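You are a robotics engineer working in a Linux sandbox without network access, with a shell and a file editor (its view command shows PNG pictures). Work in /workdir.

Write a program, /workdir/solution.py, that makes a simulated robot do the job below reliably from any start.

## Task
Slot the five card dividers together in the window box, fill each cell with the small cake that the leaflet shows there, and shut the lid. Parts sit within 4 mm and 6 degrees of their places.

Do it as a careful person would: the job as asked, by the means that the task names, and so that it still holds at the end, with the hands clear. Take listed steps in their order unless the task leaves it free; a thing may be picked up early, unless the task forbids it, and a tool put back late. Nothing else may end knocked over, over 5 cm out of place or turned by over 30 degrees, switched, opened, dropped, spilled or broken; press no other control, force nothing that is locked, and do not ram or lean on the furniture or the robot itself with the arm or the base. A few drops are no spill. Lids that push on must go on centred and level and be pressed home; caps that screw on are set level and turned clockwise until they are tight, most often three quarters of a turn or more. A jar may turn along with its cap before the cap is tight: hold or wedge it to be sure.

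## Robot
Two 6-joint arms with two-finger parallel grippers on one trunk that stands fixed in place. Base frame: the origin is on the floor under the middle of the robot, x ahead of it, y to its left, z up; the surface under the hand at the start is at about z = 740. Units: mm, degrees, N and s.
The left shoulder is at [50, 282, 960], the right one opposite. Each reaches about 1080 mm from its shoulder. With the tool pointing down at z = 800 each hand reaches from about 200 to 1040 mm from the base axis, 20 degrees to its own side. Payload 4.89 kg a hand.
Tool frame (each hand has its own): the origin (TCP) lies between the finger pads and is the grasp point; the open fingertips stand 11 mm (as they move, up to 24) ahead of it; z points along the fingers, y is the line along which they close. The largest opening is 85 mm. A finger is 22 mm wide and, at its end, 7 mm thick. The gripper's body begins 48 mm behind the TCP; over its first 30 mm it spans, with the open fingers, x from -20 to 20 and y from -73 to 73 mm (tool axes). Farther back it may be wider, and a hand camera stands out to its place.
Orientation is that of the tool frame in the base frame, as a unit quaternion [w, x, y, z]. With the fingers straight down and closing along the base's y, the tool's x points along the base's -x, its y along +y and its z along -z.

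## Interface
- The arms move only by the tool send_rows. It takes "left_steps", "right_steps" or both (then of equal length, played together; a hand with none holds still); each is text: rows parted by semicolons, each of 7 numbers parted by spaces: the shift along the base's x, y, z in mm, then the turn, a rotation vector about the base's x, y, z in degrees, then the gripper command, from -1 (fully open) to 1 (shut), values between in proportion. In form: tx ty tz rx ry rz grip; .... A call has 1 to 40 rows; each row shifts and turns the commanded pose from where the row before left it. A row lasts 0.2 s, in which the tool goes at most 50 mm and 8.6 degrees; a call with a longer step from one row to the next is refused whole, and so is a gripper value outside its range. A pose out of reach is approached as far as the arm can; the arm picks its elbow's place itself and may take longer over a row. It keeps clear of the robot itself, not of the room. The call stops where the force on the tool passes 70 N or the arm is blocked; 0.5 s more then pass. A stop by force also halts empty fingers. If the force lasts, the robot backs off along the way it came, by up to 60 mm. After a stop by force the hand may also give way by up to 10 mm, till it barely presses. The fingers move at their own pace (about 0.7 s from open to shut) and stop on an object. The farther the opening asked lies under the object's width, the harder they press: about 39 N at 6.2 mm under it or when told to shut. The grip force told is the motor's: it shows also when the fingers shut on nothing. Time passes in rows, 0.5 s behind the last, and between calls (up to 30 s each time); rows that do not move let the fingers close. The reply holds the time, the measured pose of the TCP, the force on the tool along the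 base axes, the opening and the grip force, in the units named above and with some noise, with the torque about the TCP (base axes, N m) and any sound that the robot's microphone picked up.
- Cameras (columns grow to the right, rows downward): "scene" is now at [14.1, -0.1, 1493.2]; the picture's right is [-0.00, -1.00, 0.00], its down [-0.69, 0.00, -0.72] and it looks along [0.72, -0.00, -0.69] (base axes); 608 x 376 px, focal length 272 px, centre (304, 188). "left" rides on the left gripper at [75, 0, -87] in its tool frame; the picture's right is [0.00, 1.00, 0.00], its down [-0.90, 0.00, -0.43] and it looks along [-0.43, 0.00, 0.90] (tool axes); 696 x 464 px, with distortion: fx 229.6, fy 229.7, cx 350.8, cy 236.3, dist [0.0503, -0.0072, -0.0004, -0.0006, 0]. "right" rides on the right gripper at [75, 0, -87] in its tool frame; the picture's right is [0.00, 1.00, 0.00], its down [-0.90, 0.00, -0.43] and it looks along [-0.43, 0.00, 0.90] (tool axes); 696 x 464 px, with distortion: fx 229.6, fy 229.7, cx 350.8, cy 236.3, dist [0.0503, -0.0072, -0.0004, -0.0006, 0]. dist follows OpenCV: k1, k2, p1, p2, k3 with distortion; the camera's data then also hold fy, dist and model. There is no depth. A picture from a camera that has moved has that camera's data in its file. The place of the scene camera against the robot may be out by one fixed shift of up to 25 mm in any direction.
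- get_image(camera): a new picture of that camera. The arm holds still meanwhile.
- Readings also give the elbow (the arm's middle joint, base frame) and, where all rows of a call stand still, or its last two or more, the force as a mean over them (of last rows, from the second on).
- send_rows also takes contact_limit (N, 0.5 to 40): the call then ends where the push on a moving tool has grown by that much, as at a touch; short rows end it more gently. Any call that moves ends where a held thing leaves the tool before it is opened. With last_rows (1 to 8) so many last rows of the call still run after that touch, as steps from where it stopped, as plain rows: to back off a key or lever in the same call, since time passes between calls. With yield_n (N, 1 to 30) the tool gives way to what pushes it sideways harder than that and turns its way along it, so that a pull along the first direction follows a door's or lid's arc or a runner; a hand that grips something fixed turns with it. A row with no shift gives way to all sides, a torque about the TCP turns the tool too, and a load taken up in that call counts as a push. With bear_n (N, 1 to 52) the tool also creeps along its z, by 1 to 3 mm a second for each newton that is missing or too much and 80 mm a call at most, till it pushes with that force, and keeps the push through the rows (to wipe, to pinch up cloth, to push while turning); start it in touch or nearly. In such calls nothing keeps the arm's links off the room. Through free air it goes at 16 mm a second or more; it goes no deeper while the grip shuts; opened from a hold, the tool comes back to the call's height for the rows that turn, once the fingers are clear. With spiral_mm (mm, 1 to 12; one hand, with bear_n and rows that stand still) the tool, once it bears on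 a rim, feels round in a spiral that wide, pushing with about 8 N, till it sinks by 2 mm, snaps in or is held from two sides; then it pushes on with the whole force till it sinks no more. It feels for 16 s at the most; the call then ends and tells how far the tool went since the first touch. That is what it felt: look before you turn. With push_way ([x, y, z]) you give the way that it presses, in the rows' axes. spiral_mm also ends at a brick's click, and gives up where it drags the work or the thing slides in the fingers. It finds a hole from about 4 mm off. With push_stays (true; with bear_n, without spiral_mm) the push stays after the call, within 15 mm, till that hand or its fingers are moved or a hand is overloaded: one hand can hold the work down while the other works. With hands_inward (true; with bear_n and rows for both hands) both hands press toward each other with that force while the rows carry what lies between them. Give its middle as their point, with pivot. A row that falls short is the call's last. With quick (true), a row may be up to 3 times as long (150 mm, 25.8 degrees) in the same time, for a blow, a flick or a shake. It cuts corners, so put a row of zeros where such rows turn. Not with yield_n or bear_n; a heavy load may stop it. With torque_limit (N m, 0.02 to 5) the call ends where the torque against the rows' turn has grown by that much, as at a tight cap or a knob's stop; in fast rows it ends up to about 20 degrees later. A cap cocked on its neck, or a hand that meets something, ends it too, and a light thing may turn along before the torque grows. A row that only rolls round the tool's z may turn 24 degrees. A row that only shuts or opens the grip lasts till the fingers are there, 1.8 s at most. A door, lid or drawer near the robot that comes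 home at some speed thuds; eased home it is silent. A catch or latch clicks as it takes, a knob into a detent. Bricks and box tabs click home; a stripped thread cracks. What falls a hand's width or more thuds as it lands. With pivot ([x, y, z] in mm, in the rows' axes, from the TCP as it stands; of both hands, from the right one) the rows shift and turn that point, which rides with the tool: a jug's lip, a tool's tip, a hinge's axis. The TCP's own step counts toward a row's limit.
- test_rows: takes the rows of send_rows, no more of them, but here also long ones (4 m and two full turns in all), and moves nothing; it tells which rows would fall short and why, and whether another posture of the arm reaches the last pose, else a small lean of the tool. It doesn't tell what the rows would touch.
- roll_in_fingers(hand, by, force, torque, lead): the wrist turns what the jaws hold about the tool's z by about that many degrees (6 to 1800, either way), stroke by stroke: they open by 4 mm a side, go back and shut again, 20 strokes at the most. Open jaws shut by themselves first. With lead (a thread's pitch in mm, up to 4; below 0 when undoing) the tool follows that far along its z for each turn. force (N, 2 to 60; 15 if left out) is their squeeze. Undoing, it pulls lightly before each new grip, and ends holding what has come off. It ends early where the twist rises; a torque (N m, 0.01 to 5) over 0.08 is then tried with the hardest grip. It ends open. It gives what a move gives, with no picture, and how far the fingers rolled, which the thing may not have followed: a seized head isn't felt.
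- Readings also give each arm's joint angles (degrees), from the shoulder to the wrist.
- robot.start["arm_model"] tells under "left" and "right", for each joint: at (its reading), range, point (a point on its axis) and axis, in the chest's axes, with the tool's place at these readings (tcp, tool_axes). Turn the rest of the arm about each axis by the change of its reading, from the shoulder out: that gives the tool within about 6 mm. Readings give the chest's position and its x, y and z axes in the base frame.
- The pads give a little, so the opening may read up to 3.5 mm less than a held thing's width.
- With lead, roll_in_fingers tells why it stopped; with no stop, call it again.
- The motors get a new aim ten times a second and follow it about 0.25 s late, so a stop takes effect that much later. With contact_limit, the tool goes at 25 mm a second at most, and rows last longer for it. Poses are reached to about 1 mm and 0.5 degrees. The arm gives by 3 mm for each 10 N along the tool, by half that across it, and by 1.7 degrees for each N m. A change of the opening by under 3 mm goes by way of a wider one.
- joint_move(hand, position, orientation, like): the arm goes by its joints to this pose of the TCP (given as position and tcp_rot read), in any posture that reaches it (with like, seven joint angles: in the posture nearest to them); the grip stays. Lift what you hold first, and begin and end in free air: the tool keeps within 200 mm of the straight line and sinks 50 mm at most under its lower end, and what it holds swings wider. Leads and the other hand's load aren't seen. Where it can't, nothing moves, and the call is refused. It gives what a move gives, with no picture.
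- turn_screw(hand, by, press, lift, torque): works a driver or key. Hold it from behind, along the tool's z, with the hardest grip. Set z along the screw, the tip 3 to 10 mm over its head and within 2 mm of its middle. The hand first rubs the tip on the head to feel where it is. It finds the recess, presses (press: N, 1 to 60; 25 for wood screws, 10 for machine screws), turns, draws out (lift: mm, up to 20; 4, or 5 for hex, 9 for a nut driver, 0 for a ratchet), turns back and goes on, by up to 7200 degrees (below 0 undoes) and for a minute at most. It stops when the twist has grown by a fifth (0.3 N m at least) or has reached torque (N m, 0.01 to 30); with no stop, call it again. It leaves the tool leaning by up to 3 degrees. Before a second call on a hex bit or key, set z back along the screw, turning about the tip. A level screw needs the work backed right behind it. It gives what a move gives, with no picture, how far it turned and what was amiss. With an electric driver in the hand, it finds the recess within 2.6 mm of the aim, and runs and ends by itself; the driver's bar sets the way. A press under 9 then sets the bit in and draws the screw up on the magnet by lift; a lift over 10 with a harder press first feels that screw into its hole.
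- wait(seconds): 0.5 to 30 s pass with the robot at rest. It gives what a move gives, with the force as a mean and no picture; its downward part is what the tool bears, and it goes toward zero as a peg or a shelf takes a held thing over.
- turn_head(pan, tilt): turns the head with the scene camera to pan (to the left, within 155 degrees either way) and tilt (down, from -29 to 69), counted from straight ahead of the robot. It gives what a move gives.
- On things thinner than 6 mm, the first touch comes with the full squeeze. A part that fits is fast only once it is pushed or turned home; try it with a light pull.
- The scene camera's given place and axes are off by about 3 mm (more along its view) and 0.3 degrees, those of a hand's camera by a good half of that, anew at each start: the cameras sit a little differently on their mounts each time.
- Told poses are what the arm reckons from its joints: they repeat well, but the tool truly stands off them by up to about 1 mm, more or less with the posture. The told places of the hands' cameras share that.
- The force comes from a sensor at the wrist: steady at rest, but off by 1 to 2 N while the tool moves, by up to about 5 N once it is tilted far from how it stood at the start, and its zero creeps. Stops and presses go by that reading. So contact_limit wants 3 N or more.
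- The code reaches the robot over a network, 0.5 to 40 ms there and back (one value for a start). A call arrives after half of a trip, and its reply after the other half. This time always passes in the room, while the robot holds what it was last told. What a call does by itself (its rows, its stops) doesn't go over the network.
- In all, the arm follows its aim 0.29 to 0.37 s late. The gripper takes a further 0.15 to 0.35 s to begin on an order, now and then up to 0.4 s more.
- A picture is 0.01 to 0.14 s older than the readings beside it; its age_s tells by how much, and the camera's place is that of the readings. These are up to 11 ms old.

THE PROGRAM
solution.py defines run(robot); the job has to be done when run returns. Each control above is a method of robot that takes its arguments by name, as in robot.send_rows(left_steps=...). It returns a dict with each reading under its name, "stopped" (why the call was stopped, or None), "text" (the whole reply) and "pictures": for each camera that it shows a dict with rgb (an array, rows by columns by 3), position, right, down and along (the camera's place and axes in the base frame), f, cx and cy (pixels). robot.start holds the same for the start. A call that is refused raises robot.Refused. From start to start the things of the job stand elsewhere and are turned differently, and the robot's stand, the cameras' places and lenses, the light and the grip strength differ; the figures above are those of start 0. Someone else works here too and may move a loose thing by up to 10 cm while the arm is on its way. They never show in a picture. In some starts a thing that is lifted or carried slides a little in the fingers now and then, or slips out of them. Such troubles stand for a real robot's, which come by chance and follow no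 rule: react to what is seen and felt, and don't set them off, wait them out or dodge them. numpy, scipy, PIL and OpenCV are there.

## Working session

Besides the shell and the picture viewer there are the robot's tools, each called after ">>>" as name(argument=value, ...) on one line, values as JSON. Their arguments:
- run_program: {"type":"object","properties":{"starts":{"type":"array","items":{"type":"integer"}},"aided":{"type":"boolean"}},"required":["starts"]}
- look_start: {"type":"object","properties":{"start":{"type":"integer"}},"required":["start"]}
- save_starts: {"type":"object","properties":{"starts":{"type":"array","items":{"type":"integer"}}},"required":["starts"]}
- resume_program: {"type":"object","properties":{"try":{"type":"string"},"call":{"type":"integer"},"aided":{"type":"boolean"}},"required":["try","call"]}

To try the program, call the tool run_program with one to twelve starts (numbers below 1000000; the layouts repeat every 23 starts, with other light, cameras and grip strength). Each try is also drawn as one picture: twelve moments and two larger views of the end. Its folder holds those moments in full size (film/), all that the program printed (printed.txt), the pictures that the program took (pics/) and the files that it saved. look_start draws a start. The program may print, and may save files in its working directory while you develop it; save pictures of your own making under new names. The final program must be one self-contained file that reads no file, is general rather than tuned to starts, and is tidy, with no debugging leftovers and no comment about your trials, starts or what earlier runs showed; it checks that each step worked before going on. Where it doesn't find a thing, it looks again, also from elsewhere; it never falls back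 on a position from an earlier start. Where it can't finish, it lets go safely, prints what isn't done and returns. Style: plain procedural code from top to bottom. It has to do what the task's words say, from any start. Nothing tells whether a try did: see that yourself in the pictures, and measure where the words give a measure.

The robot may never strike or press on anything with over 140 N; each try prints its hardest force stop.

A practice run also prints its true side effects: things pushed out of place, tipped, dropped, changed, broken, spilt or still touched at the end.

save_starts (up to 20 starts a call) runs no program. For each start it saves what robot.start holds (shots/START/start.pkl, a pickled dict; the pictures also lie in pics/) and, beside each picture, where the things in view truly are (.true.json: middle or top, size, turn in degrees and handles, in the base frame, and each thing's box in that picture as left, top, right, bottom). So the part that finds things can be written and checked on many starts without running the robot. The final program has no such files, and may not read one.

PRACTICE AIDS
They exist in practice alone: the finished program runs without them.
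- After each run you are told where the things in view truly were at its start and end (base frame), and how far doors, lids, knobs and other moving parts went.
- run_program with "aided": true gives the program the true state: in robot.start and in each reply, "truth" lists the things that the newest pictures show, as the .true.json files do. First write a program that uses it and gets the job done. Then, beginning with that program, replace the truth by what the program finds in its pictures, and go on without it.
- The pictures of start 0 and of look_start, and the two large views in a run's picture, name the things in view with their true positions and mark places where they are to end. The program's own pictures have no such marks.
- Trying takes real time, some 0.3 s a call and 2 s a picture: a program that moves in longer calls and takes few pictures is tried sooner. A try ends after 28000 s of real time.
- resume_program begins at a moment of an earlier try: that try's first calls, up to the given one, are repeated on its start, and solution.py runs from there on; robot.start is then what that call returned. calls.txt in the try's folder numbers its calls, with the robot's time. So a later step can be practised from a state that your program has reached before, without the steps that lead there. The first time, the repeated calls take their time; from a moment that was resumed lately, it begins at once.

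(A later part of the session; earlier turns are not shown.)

```bash
cd /workdir; cat dev/p4_see.py dev/p5_find.py
```

```text
# ---------------------------------------------------------------- pictures

def project(view, points):
    """Pixels (column, row) of points; what lies behind the camera or far outside its view goes to (-99, -99)."""
    local = (np.asarray(points, float) - view["place"]) @ view["axes"]
    depth = np.maximum(local[..., 2], 1e-3)
    x, y = local[..., 0] / depth, local[..., 1] / depth
    square = np.minimum(x * x + y * y, 4.0)
    k1, k2, p1, p2, k3 = view["dist"]
    gain = 1.0 + square * (k1 + square * (k2 + square * k3))
    bent = np.stack([x * gain + 2 * p1 * x * y + p2 * (square + 2 * x * x),
                     y * gain + 2 * p2 * x * y + p1 * (square + 2 * y * y)], -1)
    return np.where(square[..., None] < 4.0, bent * view["focal"] + view["centre"], -99.0)


def sample(image, pixels):
    """The image's values between its pixels; zero outside it."""
    flat = np.asarray(pixels, np.float32).reshape(-1, 2)
    grid = np.resize(flat, (len(flat) // 1000 + 1, min(len(flat), 1000), 2))
    values = cv2.remap(image, grid, None, cv2.INTER_LINEAR)
    return values.reshape(-1, *image.shape[2:])[:len(flat)].reshape(*np.shape(pixels)[:-1], *image.shape[2:])


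def rays(view, pixels):
    """Unit directions from the camera through these pixels."""
    (fx, fy), (cx, cy) = view["focal"], view["centre"]
    lens = np.array([[fx, 0, cx], [0, fy, cy], [0, 0, 1.0]])
    flat = cv2.undistortPoints(np.reshape(pixels, (-1, 1, 2)).astype(float), lens, view["dist"])[:, 0]
    directions = np.column_stack([flat, np.ones(len(flat))]) @ view["axes"].T
    return directions / np.linalg.norm(directions, axis=1, keepdims=True)


def outline(view, points):
    """A mask of the convex body with these corners."""
    mask = np.zeros(view["rgb"].shape[:2], np.uint8)
    pixels = project(view, points).reshape(-1, 2)
    pixels = pixels[pixels[:, 0] != -99.0]
    if len(pixels) > 2:
        cv2.fillConvexPoly(mask, cv2.convexHull(np.round(pixels).astype(np.int32)), 1)
    return mask > 0


def make_view(hand, shot, tool, width):
    """A hand camera's picture with its geometry, and a mask of what the gripper leaves free."""
    place, axes = tool
    view = {"hand": hand, "rgb": np.asarray(shot["rgb"], np.float32), "tool": tool, "told": np.array(shot["position"]),
            "place": np.array(shot["position"]) + axes @ state["mount"][hand], "dist": np.array(shot["dist"], float),
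            "axes": np.array([shot["right"], shot["down"], shot["along"]]).T,
            "focal": np.array([shot["f"], shot["fy"]]), "centre": np.array([shot["cx"], shot["cy"]]) - 0.5}
    tip, hidden = tip_lead(width), np.zeros(view["rgb"].shape[:2], bool)
    for side in (-1, 1):
        pad = combinations((-13, 13), side * np.array([width / 2 - 1, width / 2 + 10]), (tip + 1, tip - 40))
        link = combinations((-16, 16), side * np.array([width / 2, width / 2 + 20]), (tip - 30, tip - 45))
        root = combinations((-20, 20), side * np.array([10.0, 76.0]), (-58, -66))
        hidden |= outline(view, place + pad @ axes.T) | outline(view, place + np.vstack([link, root]) @ axes.T)
    hidden[378:] = True
    view["free"] = (~hidden).astype(np.float32)
    view["grey"] = cv2.GaussianBlur(view["rgb"].mean(2) / 170.0, (0, 0), 0.6)
    return view


def edge(start, end, bright, spacing=2.0):
    """Pairs of points along a straight edge: on its bright side and on its dark side."""
    start, end = np.asarray(start, float), np.asarray(end, float)
    points = np.linspace(start, end, max(2, int(np.linalg.norm(end - start) / spacing)))
    return np.stack([points + bright, points - bright], 1)


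def contrast(view, pairs, level=0.2):
    """For each pair of points, how much brighter the first is, levelling off toward 1; 0 where they are hidden."""
    pixels = project(view, pairs)
    grey = sample(view["grey"], pixels)
    step = grey[..., 0] - grey[..., 1]
    return step / (abs(step) + level) * (sample(view["free"], pixels).min(-1) > 0.99)


def climb(score, start, steps, rounds=2, precision=0.02):
    """The nearest peak of a function, found with a simplex whose first steps are given."""
    start, steps = np.asarray(start, float), np.asarray(steps, float)
    best = np.zeros(len(start))
    for size in 0.4 ** np.arange(rounds):
        simplex = best + size * np.vstack([np.zeros(len(start)), np.eye(len(start))])
        best = optimize.minimize(lambda x: -score(start + x * steps), best, method="Nelder-Mead",
                                 options={"initial_simplex": simplex, "xatol": precision, "fatol": 1.0}).x
    return start + best * steps


def calibrate_camera(hand, views):
    """Finds where the camera truly sits, from the edges of the open finger pads, and what white looks like to it."""
    near, far, tip, root, pairs = 9.5, -10.5, 10.3, -24.9, []
    for side in (-1, 1):
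        face, rubber, back = side * 42.5, side * 45.3, side * 50.5
        pairs += [edge((near, rubber, tip - 2), (near, rubber, root + 2), (0, side * 0.45, 0), 1.5),
                  edge((near, rubber + side, root), (near, back - side, root), (0, 0, 0.6), 0.4),
                  edge((near, back, tip - 22), (near, back, root + 2), (0, -side * 0.45, 0), 1.5),
                  edge((near, face + side, tip), (near, back - side, tip), (0, 0, 0.8), 0.4),
                  edge((near - 2, face, tip), (far + 3, face, tip), (0, -side * 0.5, 0), 1.5),
                  edge((far, face, tip - 4), (far, face, root + 4), (0, -side * 0.6, 0), 1.5)]
    view = dict(views[0], grey=np.max([view["grey"] for view in views], 0), free=np.ones_like(views[0]["free"]))
    place, axes = view["tool"]
    pads = place + np.vstack(pairs) @ axes.T

    def score(shift):
        return contrast(dict(view, place=view["told"] + axes @ shift), pads).mean()

    shifts = combinations(np.arange(-5, 6), np.arange(-5, 6), np.arange(-6, 7, 2))
    state["mount"][hand] = climb(score, max(shifts, key=score), [0.7] * 3, 3)
    table, seen = combinations(np.arange(640, 1100, 10), np.arange(-500, 500, 10), [TABLE_Z]), []
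    for view in views:
        view["place"] = view["told"] + view["tool"][1] @ state["mount"][hand]
        pixels = project(view, table)
        seen.append(sample(view["rgb"], pixels)[sample(view["free"], pixels) > 0.99])
    seen = np.vstack(seen)
    seen = seen[seen.sum(1) > np.percentile(seen.sum(1), 30)]
    blueness = seen[:, 2] / (seen[:, 0] + 1.0)
    state["white"][hand] = np.median(seen[abs(blueness / np.percentile(blueness, 75) - 1.0) < 0.2], 0)


def ramp(values, zero, one):
    return np.clip((values - zero) / (one - zero), 0.0, 1.0)


def colour(view, name):
    """For each pixel, how well it has the colour of a kind of cake, of the lid, the board, the cards or white."""
    if "tones" not in view:
        logs = np.log((cv2.GaussianBlur(view["rgb"], (0, 0), 0.6) + 6.0) / (state["white"][view["hand"]] + 6.0))
        view["tones"] = np.float32([logs[..., 0] - logs[..., 1], logs[..., 2] - logs[..., 1], logs.mean(2)])
    if name not in view:
        red, blue, light = view["tones"]
        rules = {
            "steamed": ((red, 0.15, 0.3), (red - blue, 0.06, 0.16), (blue - 0.4 * light, 0.02, 0.14),
                        (blue, -0.08, 0.02), (light + 2.2 * red, -0.25, 0.0)),
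            "sesame": ((-blue - 1.6 * red, 0.06, 0.15), (blue, -0.24, -0.38), (red, 0.07, 0.14)),
            "coconut": ((red, -0.04, -0.18), (blue, -0.12, -0.3)),
            "chocolate": ((light, -0.6, -0.85), (red, 0.1, 0.17), (blue + 0.9 * red, 0.03, 0.12),
                          (blue, 0.16, 0.08), (light + 2.2 * red, 0.0, -0.2)),
            "yam": ((blue, 0.12, 0.3), (blue - red, -0.08, 0.04), (red, 0.04, 0.12)),
            "lid": ((red, -0.02, -0.1), (blue, 0.03, 0.12), (light, -0.25, -0.45)),
            "board": ((blue, -0.15, -0.23), (red, 0.08, 0.15), (-blue - 1.6 * red, 0.15, 0.06)),
            "card": ((blue + 0.9 * red, 0.1, 0.03), (red, 0.1, 0.17), (light, -0.7, -0.95)),
            "white": ((abs(red), 0.14, 0.08), (abs(blue + 0.04), 0.18, 0.1), (light, -0.95, -0.7))}
        view[name] = np.min([ramp(*rule) for rule in rules[name]], 0) * view["free"]
    return view[name]


def share(views, name, points):
    """How much of a colour the views show at these points, as a mean over those that see them."""
    total, count = 0.0, 0.3
    for view in views:
        pixels = project(view, points)
        total, count = total + sample(colour(view, name), pixels), count + sample(view["free"], pixels)
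    return total / count


# ---------------------------------------------------------------- finding the board, the box and the cards

def raster(height, pitch):
    """Points of a level grid over the table."""
    x, y = np.meshgrid(np.arange(560.0, 1150.0, pitch), np.arange(-640.0, 640.0, pitch), indexing="ij")
    return np.stack([x, y, np.full_like(x, height)], -1)


def mean_grey(views, points):
    """The brightness at these points as a mean over the views that see them, the nearer ones counting more."""
    total, count = 0.0, 1e-6
    for view in views:
        pixels = project(view, points)
        weight = sample(view["free"], pixels) * (300.0 / np.linalg.norm(points - view["place"], axis=-1)) ** 3
        total, count = total + weight * sample(view["grey"], pixels), count + weight
    return np.float32(total / count)


def best_place(probes, yaws, pitch):
    """The level frame in which the probes (a map over the raster, points of the frame) add up to the most."""
    margin, best = int(260 / pitch), (-1e9, None)
    padded = [np.pad(np.float32(values), margin) for values, _ in probes]
    rows, columns = probes[0][0].shape
    for yaw in yaws:
        total = np.zeros((rows, columns), np.float32)
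        for values, (_, points) in zip(padded, probes):
            for row, column, _ in np.round(to_world((0, 0, yaw), points) / pitch).astype(int) + margin:
                total += values[row:row + rows, column:column + columns] / len(points)
        if total.max() > best[0]:
            best = (total.max(), np.array([*raster(0, pitch).reshape(-1, 3)[total.argmax(), :2], yaw]))
    return best[1]


def find_board(views):
    """The wooden board's frame and half sizes, or None."""
    points = raster(BOARD_Z, 3.0)
    labels, count = ndimage.label(ndimage.binary_opening(share(views, "board", points) > 0.55, iterations=2))
    outer = set(np.concatenate([labels[0], labels[-1], labels[:, 0], labels[:, -1]]))
    parts = [label for label in range(1, count + 1) if label not in outer and (labels == label).sum() > 150]
    if not parts:
        return None
    middle, size, yaw = cv2.minAreaRect(np.float32(points[np.isin(labels, parts)][:, :2]))
    quarters = round(yaw / 90.0)
    return np.array([*middle, yaw - 90.0 * quarters]), np.array(size[::-1] if quarters % 2 else size) / 2 + 1.0


def rim_pairs():
    """Both edges of the bright top of each wall of the box."""
    pairs = []
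    for side in (-1, 1):
        for depth, inward in ((0.0, -1.2), (WALL, 1.2)):
            x, y = side * (BOX_X - depth), side * (BOX_Y - depth)
            pairs += [edge((8 - BOX_X, y, RIM_Z), (BOX_X - 8, y, RIM_Z), (0, side * inward, 0), 6.0),
                      edge((x, 8 - BOX_Y, RIM_Z), (x, BOX_Y - 8, RIM_Z), (side * inward, 0, 0), 3.0)]
    return np.vstack(pairs)


def fit_frame(views, pairs, guess, spread, turn):
    """The level frame near the guess in which the edges show best, and how well they show (0 to 1)."""
    def scores(frames):
        points = np.array([to_world(frame, pairs) for frame in frames])
        far = np.linalg.norm(np.subtract(frames, guess)[:, :2], axis=1) / spread
        return np.mean([contrast(view, points).mean(1) for view in views], 0) - 0.015 * far ** 2

    frame = np.array(guess, float)
    steps = np.arange(-spread, spread + 0.1, 1.0)
    turns = np.arange(-turn, turn + 0.01, 0.5)
    for _ in range(2):
        across = [frame + [*(step * heading(frame[2] + 90)[:2]), change] for step in steps for change in turns]
        frame = across[np.argmax(scores(across))]
        along = [frame + step * heading(frame[2]) for step in steps]
        frame = along[np.argmax(scores(along))]
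        steps, turns = np.arange(-2.0, 2.1, 1.0), np.array([-0.4, 0.0, 0.4])
    frame = climb(lambda frame: scores([frame])[0], frame, (0.7, 0.7, 0.25), 2, 0.05)
    seen = np.mean([sample(view["free"], project(view, to_world(frame, pairs[:, 0]))).mean() for view in views])
    return frame, scores([frame])[0] / max(seen, 0.3)


def facing(views, point, distance):
    """The views that show this point from no farther than that over the table."""
    return [view for view in views if np.hypot(*(view["place"][:2] - point[:2])) < distance
            and sample(view["free"], project(view, [point]))[0] > 0.5]


def find_box(views):
    """The box's frame, from its dark lid frame and then from its rim, or None."""
    lengthwise, probes = np.linspace(-145, 145, 15), []
    for bar in (lid_point(lengthwise, 6.0, 0.0, state["lid"]), lid_point(lengthwise, 126.0, -5.0, state["lid"])):
        probes.append((share(views, "lid", raster(bar[0, 2], 3.0)), bar))
    for along in (40.0, 70.0, 100.0):
        ends = lid_point([-BOX_X, BOX_X], along, -4.0, state["lid"])
        probes.append((0.3 * share(views, "lid", raster(ends[0, 2], 3.0)), ends))
    probes.append((share(views, "white", raster(RIM_Z, 3.0)), combinations(np.linspace(-140, 140, 5), (-50, 0, 50), [0])))
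    guess = best_place(probes, np.arange(-180.0, 180.0, 2.5), 3.0)
    near = facing(views, np.array([*guess[:2], RIM_Z]), 330.0)
    box, quality = fit_frame(near, rim_pairs(), guess, 12.0, 4.0) if near else (None, 0.0)
    return box if quality > 0.1 else None


def card_pairs(length, top, ends=True):
    """Both edges of an upright card's bright top, and the ends of its dark face."""
    pairs = []
    for side in (-1, 1):
        y = side * CARD_THICK / 2
        pairs.append(edge((3 - length / 2, y, top), (length / 2 - 3, y, top), (0, -side * 1.2, 0), length / 30))
        if ends:
            x = side * length / 2
            pairs.append(edge((x, 0, top - 2), (x, 0, top - 20), (side * 1.3, 0, 0), 1.0))
    return np.vstack(pairs)


def find_cards(views):
    """The five dividers in their rack, the long one first, or none."""
    top = BOARD_Z + CARD_HEIGHT
    places = [(0.0, 0.0, LONG_CARD)] + [(-75.0, -38.0 * count, SHORT_CARD) for count in range(1, 5)]
    grey = mean_grey(views, raster(top, 1.5))
    ridges = np.clip((grey - cv2.GaussianBlur(grey, (0, 0), 2.0)) * 15.0, -0.6, 0.6)
    lines = np.vstack([combinations(np.arange(5 - length / 2, length / 2, 10) + x, [y], [0]) for x, y, length in places])
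    faces = share(views, "card", raster(top - 8, 1.5))
    yaws = [state["board"][2] + quarter + change for quarter in (0, 90, 180, -90) for change in (-0.7, 0.0, 0.7)]
    rack, cards = best_place([(ridges + 0.5 * faces, lines)], yaws, 1.5), []
    near = facing(views, to_world(rack, (-75.0, -76.0, top)), 400.0)
    if not near:
        return []
    rack, quality = fit_frame(near, np.vstack([card_pairs(length, top) + [x, y, 0] for x, y, length in places]),
                              rack, 14.0, 1.0)
    for (x, y, length), slot in zip(places, (0.0, *SLOTS)):
        frame = np.array([*to_world(rack, (x, y, 0))[:2], rack[2]])
        cards.append({"frame": frame, "length": length, "slot": slot, "where": "rack"})
    return cards if quality > 0.05 else []


# ---------------------------------------------------------------- reading the leaflet

PRINTED = {"steamed": (0.16, 0.12, -0.06), "sesame": (0.17, -0.37, -0.09), "coconut": (-0.06, 0.0, 0.1),
           "chocolate": (0.04, 0.05, -0.56), "yam": (0.06, 0.26, -0.16)}  # red and blue against green, and light


def leaflet_panels(view):
    """The dark four-cornered pictures that the view shows at the back of the table, upright and squared up."""
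    y, z = np.meshgrid(np.arange(560.0, -560.0, -1.5), np.arange(960.0, 640.0, -1.5))
    x = state["board"][0] + 387.0 + 0.35 * (z - TABLE_Z)
    picture = sample(view["rgb"], project(view, np.stack([x, y, z], -1)))
    grey, panels = cv2.GaussianBlur(picture.mean(2), (0, 0), 1.0), []
    dark = ndimage.binary_fill_holes(grey < 0.66 * ndimage.grey_closing(grey, 71))
    dark = ndimage.binary_opening(dark, np.ones((13, 13)))
    for contour in cv2.findContours(np.uint8(dark), cv2.RETR_EXTERNAL, cv2.CHAIN_APPROX_NONE)[0]:
        contour = np.float32(contour[:, 0])
        corners = contour[np.argmax(contour @ np.array([(-1, -1), (1, -1), (1, 1), (-1, 1)]).T, 0)]
        if max(1500.0, 0.85 * cv2.contourArea(contour)) < cv2.contourArea(corners) < 9000.0:
            warp = cv2.getPerspectiveTransform(corners, np.float32([(0, 0), (155, 0), (155, 68), (0, 68)]))
            panels.append(cv2.warpPerspective(picture, warp, (155, 68)))
    return panels


def read_panel(panel):
    """How badly a picture matches a packed box (hinge at the top), and the kind of cake in each of its cells."""
    logs = np.log(panel + 6.0) - np.log(np.median(panel, (0, 1)) + 6.0)
    tones = np.stack([logs[..., 0] - logs[..., 1], logs[..., 2] - logs[..., 1], logs.mean(2)], -1)
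    cells = np.array([tones[row - 7:row + 8, column - 7:column + 8].mean((0, 1))
                      for column in range(17, 155, 31) for row in (17, 51)])
    misses = np.linalg.norm((cells[:, None] - np.array([PRINTED[kind] for kind in KINDS])) * (1.5, 1, 0.7), axis=-1)
    kinds = [KINDS[index] for index in misses.argmin(1)]
    return misses.min(1).mean() if all(kinds.count(kind) == 2 for kind in KINDS) else 1e3, kinds
```

```bash
cd /workdir; cat dev/p6_cakes.py dev/p8_look.py
```

```text
# ---------------------------------------------------------------- finding the cakes

CUP = ((0.0, 17.0, 0), (18.0, 22.2, 0))
SHAPES = {  # height over the base, radius, and whether the stretch below has the cake's own colour
    "steamed": CUP + ((18, 20.5, 0), (27, 20.5, 1), (33, 18.5, 1), (36, 14, 1), (36.1, 5, 1), (37, 0, 0)),
    "sesame": CUP + ((18, 19.5, 0), (25, 18.6, 1), (31, 15.4, 1), (36, 10.5, 1), (37.5, 6, 1), (38, 0, 1)),
    "coconut": CUP + ((18, 20, 0), (22, 20, 1), (29, 17.5, 1), (32.5, 16, 1), (38, 12, 0)),
    "chocolate": CUP + ((18, 20, 0), (22, 20.5, 1), (30, 18.5, 1), (35, 14.5, 1), (37.5, 6, 1), (38, 0, 1)),
    "yam": CUP + ((18, 18.5, 0), (32, 20, 1), (35, 18, 1), (36.5, 8, 1), (38, 7, 0))}
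RING = np.stack([np.cos(np.arange(24) * np.pi / 12), np.sin(np.arange(24) * np.pi / 12), np.zeros(24)], 1)
PATCH, PATCH_PITCH = 128, 0.6
UP = np.array([0.0, 0.0, 1.0])


def cross_axes(axis):
    """Rows: two unit vectors square to the axis, and the axis."""
    first = np.cross(axis, (1.0, 0.0, 0.0) if abs(axis[0]) < 0.8 else UP)
    first /= np.linalg.norm(first)
    return np.array([first, np.cross(axis, first), axis])


def leaned(lean):
    """The upward axis, tipped by the length of lean (degrees) toward its direction."""
    return Rotation.from_rotvec((-lean[1], lean[0], 0.0), degrees=True).apply(UP)


def tilt_of(cake):
    return float(np.degrees(np.arccos(np.clip(cake["axis"][2], -1.0, 1.0))))


def screens(but):
    """The things that can hide a cake whose middle is at but."""
    blocks = [thing for thing in obstacles(("table", "box", "lid")) if np.linalg.norm(thing[0] - but) > 15.0]
    blocks += [(middle, axes, half + 1.0) for middle, axes, half in wall_blocks(state["box"])]
    for card in state["cards"]:
        if card["where"] == "box":
            blocks.append(block(seat(card, state["box"]), (0, 0, FLOOR_Z + 14), (card["length"] / 2, 2.5, 15)))
    return blocks


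def patch_of(view, kind, middle, blocks):
    """The view's surroundings of a cake, drawn square to the line of sight: where its colour is, and what counts."""
    distance = np.linalg.norm(middle - view["place"])
    axes = cross_axes((middle - view["place"]) / distance)
    steps = (np.arange(PATCH) - PATCH / 2) * PATCH_PITCH
    points = middle + steps[None, :, None] * axes[0] + steps[:, None, None] * axes[1]
    pixels = project(view, points)
    weight = sample(view["free"] * (1.0 - colour(view, "lid")), pixels)
    for centre, turn, half in blocks:
        if np.linalg.norm(np.maximum(abs((middle - centre) @ turn) - half, 0)) < 130.0:
            start, way = (view["place"] - centre) @ turn, (points - view["place"]) @ turn + 1e-6
            low, high = (-half - start) / way, (half - start) / way
            enters, leaves = np.minimum(low, high).max(-1), np.maximum(low, high).min(-1)
            weight[(enters < leaves) & (enters < 1.0 - 5.0 / distance)] = 0.0
    weight *= (200.0 / max(distance, 130.0)) ** 2
    seen = weight * sample(colour(view, kind), pixels) * (steps[None, :] ** 2 + steps[:, None] ** 2 < 36.0 ** 2)
    return {"place": view["place"], "axes": axes, "scale": distance / PATCH_PITCH, "weight": weight, "seen": seen,
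            "total": seen.sum()}


def overlap(patches, kind, middle, axis):
    """How well a cake that stands so covers its colour in the patches (0 to 1)."""
    shape = np.array(SHAPES[kind])
    heights = shape[:, 0] - CAKE_HEIGHT / 2
    rings = middle + heights[:, None, None] * axis + shape[:, 1, None, None] * (RING @ cross_axes(axis))
    both, either = 0.0, 150.0
    for patch in patches:
        local = (rings - patch["place"]) @ patch["axes"].T
        pixels = np.int32((local[..., :2] / local[..., 2:] * patch["scale"] + PATCH / 2) * 16)
        drawn = np.zeros((PATCH, PATCH), np.float32)
        level = (patch["place"] - middle) @ axis
        for index in np.argsort(-abs((heights[1:] + heights[:-1]) / 2 - level)):
            hull = cv2.convexHull(pixels[index:index + 2].reshape(-1, 2))
            cv2.fillConvexPoly(drawn, hull, shape[index + 1, 2], cv2.LINE_8, 4)
        common = np.vdot(drawn, patch["seen"])
        both, either = both + common, either + np.vdot(drawn, patch["weight"]) + patch["total"] - common
    return both / either


def nearest_views(views, point, count):
    shown = facing(views, point, 450.0)
    return sorted(shown, key=lambda view: np.linalg.norm(view["place"] - point))[:count]


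def fit_colour(views, cake, search):
    """The place and axis near the cake's that explain its colour best; with search, it may lie in any way."""
    blocks, kind = screens(cake["middle"]), cake["kind"]
    patches = [patch_of(view, kind, cake["middle"], blocks) for view in views]

    def score(values):
        return overlap(patches, kind, values[:3], leaned(values[3:]))

    way = cake["axis"][:2] / max(np.linalg.norm(cake["axis"][:2]), 1e-6)
    starts = [np.array([*cake["middle"], *(tilt_of(cake) * way)])]
    best = climb(score, starts[0], (4, 4, 4, 12, 12), 2, 0.05)
    if search and (score(best) < 0.8 or np.linalg.norm(best[3:]) > 35.0):
        for tilt in (76.0, 137.0):
            for way in RING[::3, :2]:
                lean = tilt * way
                place = climb(lambda place: score(np.array([*place, TABLE_Z + 21, *lean])),
                              cake["middle"][:2] - 9.0 * leaned(lean)[:2], (5, 5), 1, 0.3)
                starts.append(np.array([*place, TABLE_Z + 21, *lean]))
        starts = sorted(starts[1:], key=score)[-2:]
        best = max([best] + [climb(score, start, (3, 3, 3, 12, 12), 2, 0.05) for start in starts], key=score)
    return dict(cake, middle=best[:3], axis=leaned(best[3:]), quality=score(best))


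def fit_level(views, cake, spread=0.0):
    """The level shift of the cake, searched so far round, that explains its colour best."""
    blocks, kind = screens(cake["middle"]), cake["kind"]
    patches = [patch_of(view, kind, cake["middle"], blocks) for view in views]

    def score(shift):
        return overlap(patches, kind, cake["middle"] + np.append(shift, 0.0), cake["axis"])

    shift = climb(score, max(np.vstack([(0.0, 0.0), spread * RING[::4, :2]]), key=score), (2.5, 2.5), 2, 0.05)
    return dict(cake, middle=cake["middle"] + np.append(shift, 0.0), quality=score(shift))


def fit_cup(views, middle):
    """A cake that stands on its head, from the bright round bottom of its cup."""
    top = UP * CAKE_HEIGHT / 2
    pairs = np.stack([15.6 * RING, 18.4 * RING], 1) + top

    def steps(place):
        return np.mean([contrast(view, np.append(place, middle[2]) + pairs, 0.1) for view in views], 0)

    def score(place):
        return steps(place).mean()

    shifts = combinations(np.arange(-6, 7, 1.5), np.arange(-6, 7, 1.5), [0])[:, :2]
    middle = np.append(climb(score, max(middle[:2] + shifts, key=score), (1, 1), 1, 0.05), middle[2])
    white = share(views, "white", middle + top + 11.0 * RING).mean()
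    return {"kind": None, "middle": middle, "axis": -UP, "where": "table",
            "quality": np.sort(steps(middle[:2]))[:16].mean() * white}


def ground(point):
    """The height of the board or the table under a point."""
    return BOARD_Z if np.all(abs(to_frame(state["board"], point)[:2]) < state["board_half"]) else TABLE_Z


def peaks(values, points, least, apart):
    """The raster points at which the values peak, the highest first."""
    tops = np.argwhere((values == ndimage.maximum_filter(values, 9)) & (values > least))
    found = []
    for row, column in sorted(tops, key=lambda top: -values[tuple(top)]):
        if all(np.linalg.norm(points[row, column] - other) > apart for other in found):
            found.append(points[row, column])
    return found


def disc(radius, pitch, size):
    steps = np.arange(-size, size + 1) * pitch
    return np.float32(steps[:, None] ** 2 + steps[None, :] ** 2 <= radius ** 2)


def in_box(point, margin=0.0):
    return "box" in state and np.all(abs(to_frame(state["box"], point)[:2]) < (BOX_X + margin, BOX_Y + margin))


def on_table(views, point, near=None):
    """Whether the views show table or board round this point, and it is not in the box nor far from near."""
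    if near is not None and np.linalg.norm((point - near)[:2]) > 75.0:
        return False
    ring = np.append(point[:2], TABLE_Z + 6) + 40.0 * RING
    plain = share(views, "white", ring) + share(views, "board", ring) + share(views, "card", ring)
    return plain.mean() > 0.6 and not in_box(point, 8.0) and len(facing(views, point, 450.0)) > 0


def apart_from(point, cakes):
    return all(np.linalg.norm(point[:2] - cake["middle"][:2]) > 33.0 for cake in cakes)


def find_cups(views, cakes, near):
    """Cakes that stand on their heads, away from the given ones."""
    inner, outer = disc(15.0, 1.5, 16) - disc(9.0, 1.5, 16), disc(23.0, 1.5, 16) - disc(19.0, 1.5, 16)
    quarter = np.pad(np.ones((17, 17), np.float32), (0, 16))
    kernel, cups = quarter * (inner / (inner * quarter).sum() - outer / (outer * quarter).sum()), []
    for base in (TABLE_Z, BOARD_Z):
        points = raster(base + CAKE_HEIGHT, 1.5)
        grey = mean_grey(views, points)
        rise = np.min([cv2.filter2D(grey, -1, np.rot90(kernel, count).copy()) for count in range(4)], 0)
        spots = [point for point in peaks(rise * (share(views, "white", points) > 0.7), points, 0.02, 20.0)
                 if ground(point) == base and apart_from(point, cakes) and on_table(views, point, near)]
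        cups += [fit_cup(nearest_views(views, point, 4), point - UP * CAKE_HEIGHT / 2) for point in spots[:8]]
    return [cup for cup in cups if cup["quality"] > 0.27]


def find_cakes(views, near=None):
    """The cakes that these views show outside the box: all of them, or those near a point."""
    fits, points, kernel = [], raster(TABLE_Z + 32.0, 3.0), disc(18.0, 3.0, 6)
    for kind in KINDS:
        cover = cv2.filter2D(share(views, kind, points), -1, kernel / kernel.sum())
        cover -= ndimage.grey_opening(cover, 21)
        for point in [point for point in peaks(cover, points, 0.07, 36.0) if on_table(views, point, near)][:4]:
            guess = {"kind": kind, "middle": np.append(point[:2], ground(point) + 19.0), "axis": UP, "where": "table"}
            fits.append(fit_colour(nearest_views(views, guess["middle"], 4), guess, True))
    fits = [cake for cake in fits if cake["quality"] > 0.52 and tilt_of(cake) < 158.0
            and TABLE_Z + 10 < cake["middle"][2] < BOARD_Z + 30 and on_table(views, cake["middle"])]
    cakes = []
    for cake in sorted(fits + find_cups(views, fits, near), key=lambda cake: -cake["quality"]):
        if apart_from(cake["middle"], cakes):
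            cakes.append(cake)
    return cakes


# ---------------------------------------------------------------- looking round

CAMERA, SIGHT = np.array([75.0, 0.0, -87.0]), np.array([-0.26, 0.0, 0.966])
SURVEYS = (((740, 380, 1010, 0, 10), (890, 380, 1010, 0, 10), (880, 120, 1010, 0, 10), (740, 120, 1010, 0, 10)),
           ((700, 470, 980, 30, 0), (880, 470, 980, 30, 25), (930, 250, 980, -30, 25), (900, 20, 980, -40, 25),
            (720, 20, 980, -60, 5), (680, 250, 980, 0, 0)))


def look(hand):
    """A picture by the hand's camera, taken once the arm has come to rest."""
    rest(hand)
    shot = state["robot"].get_image(camera=hand)["pictures"][hand]
    return make_view(hand, shot, measured(hand), opening(hand))


def viewpoints(target, distances, yaws, pitches):
    """Tool poses whose camera faces a point, whether each hand can take them, and whether the lid is in between."""
    choices = combinations(distances, yaws, pitches)
    poses = np.column_stack([np.zeros((len(choices), 3)), choices[:, 1:]])
    sights = tool_axes(poses) @ SIGHT * choices[:, :1]
    poses[:, :3] = target - sights - tool_axes(poses) @ CAMERA
    lines = target - sights[:, None] * np.linspace(0.15, 1.0, 30)[:, None]
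    good = {hand: room_along(hand, poses[:, None], 85.0, obstacles()) > 15.0 for hand in SIDE}
    return poses, good, gaps(lines, 12.0, lid_blocks(state["box"], state["lid"])) < 0.0


def views_of(target, distance, count):
    """Pictures of a point: one from as steeply above as can be, the others from directions far apart."""
    poses, good, hidden = viewpoints(target, [distance], np.arange(-150.0, 151.0, 30.0), (-15.0, 0.0, 15.0, 25.0))
    hand = max(SIDE, key=lambda hand: good[hand].sum())
    if not good[hand].any():
        raise Trouble("no hand gets a view of %s" % np.round(target))
    costs = 0.001 * abs(poses[:, 3]) + 0.5 * hidden + 1e3 * ~good[hand]
    ways, views = tool_axes(poses) @ SIGHT, []
    merits, apart = -3.0 * ways[:, 2], np.full(len(poses), 2.0)
    for _ in range(count):
        best = np.argmax(merits - costs)
        travel(hand, poses[best], 85.0)
        views.append(look(hand))
        merits = apart = np.minimum(apart, np.linalg.norm(ways - ways[best], axis=1))
    return views


def survey(stations):
    """Pictures of the table by both hands, from these poses of the left hand and their mirror images."""
    views = []
    for hand, side in SIDE.items():
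        own = []
        for station in stations:
            pose = within_reach(hand, np.multiply(station, (1, side, 1, side, 1)))
            while clearance(hand, pose, 85.0, room_blocks())[0] < 25.0:
                pose[:2] -= (5.0, 15.0)
            travel(hand, pose, 85.0)
            own.append(look(hand))
        if hand not in state["white"]:
            calibrate_camera(hand, own)
        views += own
    return views


def read_leaflet():
    """Notes which kind of cake the leaflet shows in each cell. Tells whether it could be read."""
    foot = np.array([*state["board"][:2] + (395.0, -100.0), TABLE_Z + 20.0])
    poses, good, hidden = viewpoints(foot, np.arange(340.0, 700.0, 40.0), np.arange(-45.0, 46.0, 7.5),
                                     np.arange(15.0, 46.0, 5.0))
    costs = np.linalg.norm(poses[:, :3] - foot, axis=1) + 2.0 * abs(poses[:, 3]) + 500.0 * hidden
    costs, readings = costs + 1e6 * ~(good["left"] | good["right"]), []
    while costs.min() < 1e6 and len(readings) < 8 and min(readings, default=[1.0])[0] > 0.1:
        best = costs.argmin()
        hand = "right" if good["right"][best] else "left"
        travel(hand, poses[best], 85.0)
        readings.append(min(map(read_panel, leaflet_panels(look(hand))), default=(1e3, [])))
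        costs += 400.0 * (np.linalg.norm(poses[:, :3] - poses[best, :3], axis=1) < 100.0)
    miss, kinds = min(readings, default=(1e3, []))
    state["kinds"] = kinds if miss < 0.17 else []
    return miss < 0.17


def settled(views, cake):
    """A nearly upright cake stands on the board or on the table, or it leans on the board's edge."""
    if tilt_of(cake) > 45.0:
        return cake
    local = to_frame(state["board"], cake["middle"])[:2]
    beyond = abs(local) - state["board_half"]
    ways = [(ground(cake["middle"]) + CAKE_HEIGHT / 2, UP)]
    if -8.0 < beyond.max() < 30.0:
        outward = turn_z(state["board"][2])[:2, beyond.argmax()] * np.sign(local[beyond.argmax()])
        ways = [(TABLE_Z + CAKE_HEIGHT / 2, UP), (BOARD_Z + CAKE_HEIGHT / 2, UP),
                (TABLE_Z + rest_height(LEANING), leaned(LEANING * outward))]
    near = nearest_views(views, cake["middle"], 4)
    fits = [fit_level(near, dict(cake, middle=np.append(cake["middle"][:2], z), axis=axis)) for z, axis in ways]
    return max(fits, key=lambda fit: fit["quality"])


def cakes_at(where):
    return [cake for cake in state["cakes"] if cake["where"] == where]


def note_cakes(views):
    """Notes the cakes that are not yet in their cells. Tells whether all ten are known."""
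    state["cakes"] = cakes = cakes_at("cell")
    found = [settled(views, cake) for cake in find_cakes(views)]
    for cake in sorted(found, key=lambda cake: cake["kind"] is None):
        if len(cakes) < len(CELLS) and (cake["kind"] is None or sum(cake["kind"] == c["kind"] for c in cakes) < 2):
            cakes.append(cake)
    return len(cakes) == len(CELLS)


def look_round():
    """Finds the board, the box, the cards and the cakes, from more places if need be."""
    views = []
    for stations in SURVEYS:
        views += survey(stations)
        board = (state["board"], state["board_half"]) if "board" in state else find_board(views)
        box = find_box(views)
        if board is None or box is None:
            continue
        state["board"], state["board_half"] = board
        note_box(box)
        state["cards"] = state["cards"] or find_cards(views)
        if state["cards"] and note_cakes(views):
            return
    if not state["cards"]:
        raise Trouble("the box and the dividers are not all to be seen")


def note_box(box):
    """Notes where the box stands, and with it the cakes in it."""
    old = state.get("box", box)
    state["box"] = np.array([*box[:2], old[2] + wrap(box[2] - old[2])])
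    for cake in cakes_at("cell"):
        cake["middle"] = to_world(box, to_frame(old, cake["middle"]))


def follow_box(views, spread=4.0):
    """Corrects the box's place from its rim in these views."""
    box, quality = fit_frame(views, rim_pairs(), state["box"], spread, spread / 3.0)
    if quality < 0.15:
        raise Trouble("the box is not where it was")
    note_box(box)


def inspect(cake):
    """Looks at a cake on the table from three sides, and notes how it lies and of which kind it is."""
    views = views_of(cake["middle"], 220.0, 3)
    cake["where"] = "sought"
    found = [fit for fit in find_cakes(views, cake["middle"]) if apart_from(fit["middle"], cakes_at("table"))]
    if found:
        nearest = min(found, key=lambda fit: np.linalg.norm(fit["middle"] - cake["middle"]))
        cake.update(settled(views, nearest))
    cake["where"] = "table"
    if not found:
        raise Trouble("a cake is not where it was")
```

```bash
cd /workdir; cat dev/p7_plan.py
```

```text
# ---------------------------------------------------------------- planning: cards, box wall and lid

CARD_GRIP_DEPTH, CARD_OPENING = 13.0, 18.0
WALL_GRIP_DEPTH, WALL_OPENING = 12.0, 24.0
LID_OPENING = 70.0
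FLIPS = (-360.0, -180.0, 0.0, 180.0, 360.0)


def seat(card, box):
    """The frame of a card that sits in the box."""
    return np.array([*to_world(box, (card["slot"], 0, 0))[:2], box[2] + (90.0 if card["length"] == SHORT_CARD else 0)])


def pinch(frame, tips, grip, width=CARD_THICK):
    """The tool pose that has its fingertips at that height, across the frame's x; grip is (along, flip, pitch)."""
    along, flip, pitch = grip
    return backed([*to_world(frame, (along, 0.0, tips)), frame[2] + flip, pitch], tip_lead(width))


def card_path(card, frame, grip, twist):
    """Tool poses that bring a held card over the box askew, under the rim, straight, and down to its seat."""
    tips = CARD_HEIGHT - CARD_GRIP_DEPTH
    askew = frame + [0.0, 0.0, twist * (26.0 if card["length"] == SHORT_CARD else 16.0)]
    return [pinch(askew, RIM_Z + 16 + tips, grip), pinch(askew, RIM_Z - 7 + tips, grip),
            pinch(frame, RIM_Z - 7 + tips, grip), pinch(frame, FLOOR_Z + tips, grip)]


def plan_card(card, box, skip=()):
    """The hand, its grip, the card's half turns on the way and the side it goes in askew to; None if there is none."""
    around = obstacles((card, *skip), box)
    inside = obstacles(("box", card, *skip), box) + wall_blocks(box)
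    alongs = (-20.0, 20.0) if card["length"] == SHORT_CARD else (0.0,)
    for lean in (0.0, 8.0, 16.0, 24.0, 30.0):
        for hand in ("right", "left"):
            grips = combinations(alongs, FLIPS[1:4], sorted({-lean, lean}))
            picks = np.array([pinch(card["frame"], BOARD_Z + CARD_HEIGHT - CARD_GRIP_DEPTH, grip) for grip in grips])
            rooms = room_along(hand, np.stack([picks, raised(picks, 25), raised(picks, 60)], 1), CARD_OPENING, around)
            ways = [(room, grip, turn, twist) for room, grip in zip(rooms, grips) if room > 2.0
                    for turn in FLIPS for twist in (-1.0, 1.0)]
            if not ways:
                continue
            paths = np.array([card_path(card, seat(card, box) + [0, 0, turn], grip, twist)
                              for _, grip, turn, twist in ways])
            rooms = np.minimum(room_along(hand, paths, CARD_OPENING, inside), [way[0] for way in ways])
            turning = abs(paths[:, 3, 3]) + np.array([abs(way[1][1]) for way in ways])
            best = np.argmax(np.minimum(rooms, 8.0) - 0.002 * turning)
            if rooms[best] > 2.0:
                return (hand, *ways[best][1:])
    return None


def drag_path(start, goal, wall, grip, count):
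    """Tool poses that hold a wall (its frame in the box) while the box slides from start to goal."""
    boxes = np.linspace(start, goal, count)
    return np.array([pinch([*to_world(box, (*wall[:2], 0))[:2], box[2] + wall[2]], RIM_Z - WALL_GRIP_DEPTH, grip)
                     for box in boxes])


def plan_drag(start, goal, skip=()):
    """The hand, the wall and the grip with which to slide the box to the goal; None if there are none."""
    ways = [((0.0, WALL / 2 - BOX_Y, 0.0), along) for along in (-110.0, -55.0, 0.0, 55.0, 110.0)]
    ways += [((side * (BOX_X - WALL / 2), 0.0, 90.0), along) for side in (-1, 1) for along in (-30.0, 25.0)]
    ways = [(wall, np.array([along, flip, pitch])) for wall, along in ways for flip in FLIPS
            for pitch in (-30.0, -15.0, 0.0, 15.0, 30.0)]
    paths = np.array([drag_path(start, goal, wall, grip, 6) for wall, grip in ways])
    ends = [np.stack([paths[:, end], raised(paths[:, end], 45.0)], 1) for end in (0, -1)]
    effort = [0.15 * abs(grip[2]) + 0.03 * abs(grip[0]) + 0.04 * abs(wall[0]) for wall, grip in ways]
    best = (-1e3, None)
    for hand in SIDE:
        room = room_along(hand, paths, WALL_OPENING, obstacles(("box", "lid", *skip)))
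        for box, end in zip((start, goal), ends):
            room = np.minimum(room, room_along(hand, end, WALL_OPENING, obstacles(("box", *skip), box)))
            far_walls = clearance(hand, raised(end[:, 0], WALL_GRIP_DEPTH + 8.0), WALL_OPENING, wall_blocks(box))
            room = np.minimum(room, np.where(far_walls > 2.0, 1e3, -1.0))
        scores = np.where(room > 3.0, np.minimum(room, 10.0) - effort, -1e3)
        if scores.max() > best[0]:
            best = (scores.max(), (hand, *ways[scores.argmax()]))
    return best[1]


def lid_path(box, grip, angles):
    """Tool poses in which the inner face of the rear finger leads the lid's edge, and later its tip the lid's top."""
    poses = []
    for angle in angles:
        _, y, z = lid_point(0.0, LID_LENGTH, 0.0, angle)
        y += np.interp(angle, (0.0, 20.0, 50.0, 60.0), (4.0, 10.0, 10.0, 0.0)) - LID_OPENING / 2
        z += np.interp(angle, (0.0, 10.0, 20.0, 50.0, 60.0), (1.0, 0.0, -4.0, -5.0, -13.0))
        poses.append(pinch([*to_world(box, (0, y, 0))[:2], box[2]], z, grip, LID_OPENING))
    return np.array(poses)


def plan_lid(box, skip=()):
    """The hand and the grip with which to lead the lid shut; None if there are none."""
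    grips = combinations((0.0, -50.0, 50.0, -100.0, 100.0), FLIPS, (0.0, -12.0, 12.0, -24.0, 24.0))
    paths = np.array([lid_path(box, grip, (LID_OPEN + 8, 110.0, 90.0, 60.0, 30.0, 0.0)) for grip in grips])
    paths = np.concatenate([paths, raised(paths[:, [0, -1]], 30.0)], 1)
    effort, best = 0.3 * abs(grips[:, 2]) + 0.03 * abs(grips[:, 0]) + 0.002 * abs(paths[:, 0, 3]), (-1e3, None)
    for hand in SIDE:
        room = room_along(hand, paths, LID_OPENING, obstacles(("box", "lid", *skip), box))
        scores = np.where(room > 3.0, -effort, -1e3)
        if scores.max() > best[0]:
            best = (scores.max(), (hand, grips[scores.argmax()]))
    return best[1]


# ---------------------------------------------------------------- planning: cakes

CAKE_OPENING, CAKE_WIDTH, CELL_OPENING = 58.0, 39.5, 44.2
CELLS = combinations((-120.0, -60.0, 0.0, 60.0, 120.0), (31.0, -31.0), [FLOOR_Z + CAKE_HEIGHT / 2])
PITCHES, CELL_PITCH, CELL_LIFT = np.arange(-69.0, 43.0, 5.0), 6.0, 11.0
LEANING, ON_ITS_SIDE = 23.0, 76.0


def cake_poses(middles, turns, beyond):
    """Tool poses for each middle and each (yaw, pitch), with the fingertips so far beyond the middle."""
    poses = [[*middle, *turn] for middle in middles for turn in turns]
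    return backed(poses, tip_lead(CAKE_WIDTH) - beyond)


def cake_room(hand, poses, blocks):
    """The clearance for gripping or letting go of a cake at each pose, with the ways there and away."""
    paths = np.stack([poses, backed(poses, 30.0), backed(poses, 70.0), raised(poses, 40.0)], 1)
    return room_along(hand, paths, (CAKE_OPENING,) * 3 + (CAKE_WIDTH,), blocks)


def cake_grips(cake, hands, pitches, beyond, box=None, square=True):
    """The possible grips as (clearance, hand, pose); with square, the fingers close square to a toppled cake's axis."""
    yaws = np.arange(-210.0, 211.0, 15.0)
    if square and 10.0 < tilt_of(cake) < 170.0:
        yaws = np.degrees(np.arctan2(cake["axis"][1], cake["axis"][0])) + np.array(FLIPS)
    poses, blocks = cake_poses([cake["middle"]], combinations(yaws, pitches), beyond), obstacles((cake,), box)
    return [(room, hand, pose) for hand in hands for room, pose in zip(cake_room(hand, poses, blocks), poses)
            if room > 2.0]


def plain_grip(cake, hands, box=None):
    """The best grip from straight above as (hand, pose), or None."""
    grips = cake_grips(cake, hands, [CELL_PITCH], -1.0, box) if tilt_of(cake) < 10.0 else []
    return max(grips, key=lambda grip: min(grip[0], 12.0) - 0.02 * abs(grip[2][3]))[1:] if grips else None


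def over_cell(cell, box, yaws):
    """Tool poses that hold a cake in a cell with the fingertips just clear of the cards' tops."""
    return cake_poses([to_world(box, CELLS[cell]) + UP * CELL_LIFT], combinations(yaws, [CELL_PITCH]), -1.0)


def cell_pose(hand, cell, box):
    """The pose in which the hand lets a cake down into a cell, its fingers clear of the walls; None if it cannot."""
    poses = over_cell(cell, box, box[2] + np.arange(-405.0, 406.0, 15.0))
    room = room_along(hand, np.stack([poses, raised(poses, 25.0), raised(poses, 50.0)], 1), CELL_OPENING,
                      lid_blocks(box, state["lid"]))
    walls = clearance(hand, poses, CELL_OPENING, wall_blocks(box))
    scores = np.minimum(room, 8.0) + 3.0 * np.minimum(walls, 7.0) - 0.01 * abs(poses[:, 3])
    scores[(room < 3.0) | (walls < 0.0)] = -1e3
    return poses[scores.argmax()] if scores.max() > -1e3 else None


def cell_hands(cell, box):
    return [hand for hand in SIDE if cell_pose(hand, cell, box) is not None]


def reaches(hand, places, height, spare=12.0):
    """Whether the hand gets over these level places, pointing down."""
    flat = np.reshape(places, (-1, 2))
    poses = np.column_stack([flat, np.full(len(flat), height), np.zeros((len(flat), 2))])
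    return (arm_shape(hand, poses)["spare"] > spare).reshape(np.shape(places)[:-1])


def rack_points():
    return np.vstack([to_world(card["frame"], combinations(np.linspace(-1, 1, 7) * card["length"] / 2, [0], [0]))
                      for card in state["cards"]])[:, :2]


def free_spots(cake, boxes):
    """Flat places to set a cake down on, clear of the box in each of its frames, with the room round each."""
    half_x, half_y = state["board_half"]
    local = combinations(np.arange(25.0 - half_x, half_x, 22.0), np.arange(-half_y - 140, half_y + 140, 22.0), [0])
    spots = to_world(state["board"], local)
    from_edge = outside(local[:, :2], (-half_x, -half_y), (half_x, half_y))
    spots[:, 2] = np.where(from_edge < 0.0, BOARD_Z, TABLE_Z)
    room = np.linalg.norm(spots[:, None, :2] - rack_points(), axis=-1).min(1) + 5.0
    boxes = np.atleast_2d(boxes)
    room = np.minimum(room, outside(into_frames(boxes, spots), (-BOX_X, -BOX_Y), (BOX_X, BOX_Y)).min(0))
    room = np.minimum(room, outside(into_frames(boxes[[0, -1]], spots), (-BOX_X, 0), (BOX_X, 140.0)).min(0))
    for other in state["cakes"]:
        if other is not cake and other["where"] == "table":
            room = np.minimum(room, np.linalg.norm(spots[:, :2] - other["middle"][:2], axis=1) - 10.0)
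    good = (room > 50.0) & ((from_edge < -24.0) | (from_edge > 36.0)) & (abs(spots[:, 1]) < 490.0)
    return spots[good], room[good]


def rest_height(tilt):
    """How high a cake's middle is when it touches the ground tipped by so much."""
    height, radius = np.array(SHAPES["yam"])[:, :2].T
    return float(np.max((CAKE_HEIGHT / 2 - height) * np.cos(np.radians(tilt)) + radius * np.sin(np.radians(tilt))))


def turned_pitches(cake, pose, tilt):
    """The pitches at which a cake gripped in this pose comes to the given tilt."""
    toward = cake["axis"] @ heading(pose[3])
    senses = (-1.0, 1.0) if tilt_of(cake) > 170.0 else (1.0 if toward >= 0.0 else -1.0,)
    pitches = [pose[4] + sense * (tilt_of(cake) - tilt) for sense in senses]
    return [pitch for pitch in pitches if PITCHES.min() - 1.0 <= pitch <= PITCHES.max() + 1.0]


def next_tilts(cake):
    """The tilts to which one grip can bring a cake on its way to upright, the best first."""
    tilt = tilt_of(cake)
    return (0.0,) if tilt < 40.0 else (0.0, 12.0) if tilt < 112.0 else (ON_ITS_SIDE, ON_ITS_SIDE + 5.0)


def plan_drop(cake, hand, grip, pitch, tilt, boxes, fetchers):
    """Where the hand can set down a cake that it took in the grip, so that it can be dealt with from there."""
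    spots, room = free_spots(cake, boxes)
    served = [reaches(fetcher, spots[:, :2], 860.0) for fetcher in SIDE]
    wanted = np.any([near for fetcher, near in zip(SIDE, served) if fetcher in fetchers], 0)
    scores = np.minimum(room, 75.0 if tilt < 40 else 130.0) + 30.0 * np.sum(served, 0) * (tilt < 40)
    scores -= 0.04 * np.linalg.norm(spots - cake["middle"], axis=1) + 0.05 * abs(spots[:, 0] - 720.0)
    spots = spots[np.argsort(-scores)[wanted[np.argsort(-scores)]]] + UP * rest_height(tilt)
    turns = combinations(grip[3] + np.arange(-360.0, 360.0, 20.0), [pitch])
    axis, offset = (cake["axis"], cake["middle"] - grip[:3]) @ tool_axes(grip)
    blocks = obstacles((cake,))
    for first in range(0, len(spots), 25):
        poses = np.array([[*spot, *turn] for spot in spots[first:first + 25] for turn in turns])
        middles = poses[:, :3].copy()
        poses[:, :3] -= tool_axes(poses) @ offset
        rooms = cake_room(hand, poses, blocks)
        order = np.argsort(0.002 * np.arange(len(poses)) + 0.005 * abs(poses[:, 3] - grip[3]) - np.minimum(rooms, 7.0))
        for index in order[rooms[order] > 2.0][:8]:
            placed = dict(cake, middle=middles[index], axis=tool_axes(poses[index]) @ axis if tilt > 40 else UP)
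            if can_go_on(cake, placed, boxes[-1], fetchers):
                return poses[index]
    return None


def can_go_on(cake, placed, box, fetchers):
    """Whether a cake, once set down so, can be fetched or stood up."""
    cakes = state["cakes"]
    state["cakes"] = [other for other in cakes if other is not cake]
    if tilt_of(placed) < 10.0:
        good = plain_grip(placed, fetchers, box) is not None
    else:
        grips = cake_grips(placed, SIDE, PITCHES[::2], 6.0, box)
        goal = next_tilts(placed)[0]
        good = sum(len(turned_pitches(placed, pose, goal)) for room, _, pose in grips if room > 3.0) > 1
    state["cakes"] = cakes
    return good


def plan_shift(cake, boxes, fetchers):
    """The hand, the grip and the pose to let go in, which move a cake to a free place and turn it toward upright."""
    tilt = tilt_of(cake)
    beyond = 2.0 if tilt < 40.0 else 6.0
    for goal, square in [(goal, True) for goal in (*next_tilts(cake), tilt)] + [(tilt, False)]:
        grips = cake_grips(cake, SIDE, PITCHES, beyond, square=square)
        ways = [(min(room, 7.0) - 0.002 * ((pose[4] + 8) ** 2 + (pitch + 8) ** 2) - 0.004 * abs(pose[3]), hand, pose,
                 pitch) for room, hand, pose in grips for pitch in turned_pitches(cake, pose, goal)]
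        tried = set()
        for _, hand, pose, pitch in sorted(ways, key=lambda way: -way[0]):
            if (hand, round(pitch / 12.0)) not in tried and len(tried) < 8:
                tried.add((hand, round(pitch / 12.0)))
                drop = plan_drop(cake, hand, pose, pitch, goal, boxes, fetchers)
                if drop is not None:
                    return hand, pose, drop
    return None


# ---------------------------------------------------------------- planning: where the box is best worked on

def box_candidates():
    """Frames on the board and clear of the rack in which the arms reach the whole box, with a cost for each."""
    start, (half_x, half_y) = state["box"], state["board_half"]
    local = combinations(np.arange(40.0 - half_x, half_x - 40, 15.0), np.arange(-half_y, half_y, 15.0), [0])
    frames = np.array([start] + [[x, y, start[2] + turn] for x, y, _ in to_world(state["board"], local)
                                 for turn in np.arange(-100.0, 101.0, 10.0)])
    feet = out_of_frames(frames, combinations((-100, 100), (-45, 45))).reshape(-1, 2)
    feet = into_frames(state["board"][None], feet).reshape(len(frames), -1, 2)
    frames = frames[outside(feet, -state["board_half"], state["board_half"]).max(1) < 0.0]
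    cells = np.array([reaches(hand, out_of_frames(frames, CELLS), 860.0) for hand in SIDE])
    frames, cells = frames[cells.any(0).all(1)], cells[:, cells.any(0).all(1)]
    shift = np.linalg.norm(frames[:, :2] - start[:2], axis=1) + 2.0 * abs(frames[:, 2] - start[2])
    costs = 0.003 * shift + 0.6 * (shift > 0.0)
    for card in [card for card in state["cards"] if card["where"] == "rack"]:
        places = out_of_frames(frames, [(card["slot"], 0.0)])[:, 0]
        yaws, needed = frames[:, 2] + seat(card, np.zeros(3))[2], np.full(len(frames), 1e4)
        for pitch in (24.0, -24.0, 16.0, -16.0, 8.0, -8.0, 0.0):
            poses = np.column_stack([places, np.full(len(frames), 850.0), yaws, np.full(len(frames), pitch)])
            needed[arm_shape("right", poses)["spare"] > 30.0] = abs(pitch)
        shaded = outside(into_frames(frames, [card["frame"]])[:, 0], (-BOX_X, 0), (BOX_X, 140.0)) < 40.0
        costs += 0.008 * needed + 1e3 * shaded
    return frames[costs < 50.0], cells[:, costs < 50.0], costs[costs < 50.0]


def swept(frames, points):
    """How near the box comes to each point (columns) as it slides to each frame (rows)."""
    return np.min([outside(into_frames(state["box"] + part * (frames - state["box"]), points), (-BOX_X, -BOX_Y),
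                           (BOX_X, BOX_Y)) for part in np.linspace(0.0, 1.0, 11)], 0)


def workable(box):
    """Whether the cards, the cakes and the lid could all be handled with the box in this frame."""
    return (all(cell_hands(cell, box) for cell in range(len(CELLS))) and plan_lid(box, state["cakes"])
            and all(plan_card(card, box, state["cakes"]) for card in state["cards"] if card["where"] == "rack"))


def plan_box():
    """The frame to work on the box in and the cakes to clear away first, with the least extra handling; or None."""
    frames, cells, costs = box_candidates()
    cakes = [cake for cake in state["cakes"] if cake["where"] == "table"]
    places = np.reshape([cake["middle"][:2] for cake in cakes], (-1, 2))
    now = state["box"][None]
    near_rack = swept(frames, rack_points())
    costs += 1e3 * (near_rack < np.minimum(14.0, swept(now, rack_points()) - 1.0)).any(1)
    shaded = outside(into_frames(frames, places), (-BOX_X, BOX_Y), (BOX_X, 140.0)) < 25.0
    blocking = (swept(frames, places) < np.minimum(40.0, swept(now, places) - 1.0)) | shaded
    for index, cake in enumerate(cakes):
        if not cake_grips(cake, SIDE, PITCHES[::2], 2.0):
            costs += 1e3 * blocking[:, index]
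        if tilt_of(cake) < 10.0:
            own = [cell for cell, kind in enumerate(state["kinds"]) if kind == cake["kind"]]
            near = np.array([reaches(hand, cake["middle"][:2], 860.0) for hand in SIDE])
            direct = cells[near][:, :, own].any(0).mean(1) if own else 1.0
            costs += np.where(blocking[:, index], 1.2, 1.0 - direct)
    for index in [index for index in np.argsort(costs)[:400] if costs[index] < 500.0][::3][:40]:
        box, first = frames[index], [cake for cake, flag in zip(cakes, blocking[index]) if flag]
        if workable(box) and (np.allclose(box, state["box"]) or plan_drag(state["box"], box, first)):
            return box, first
    return None
```

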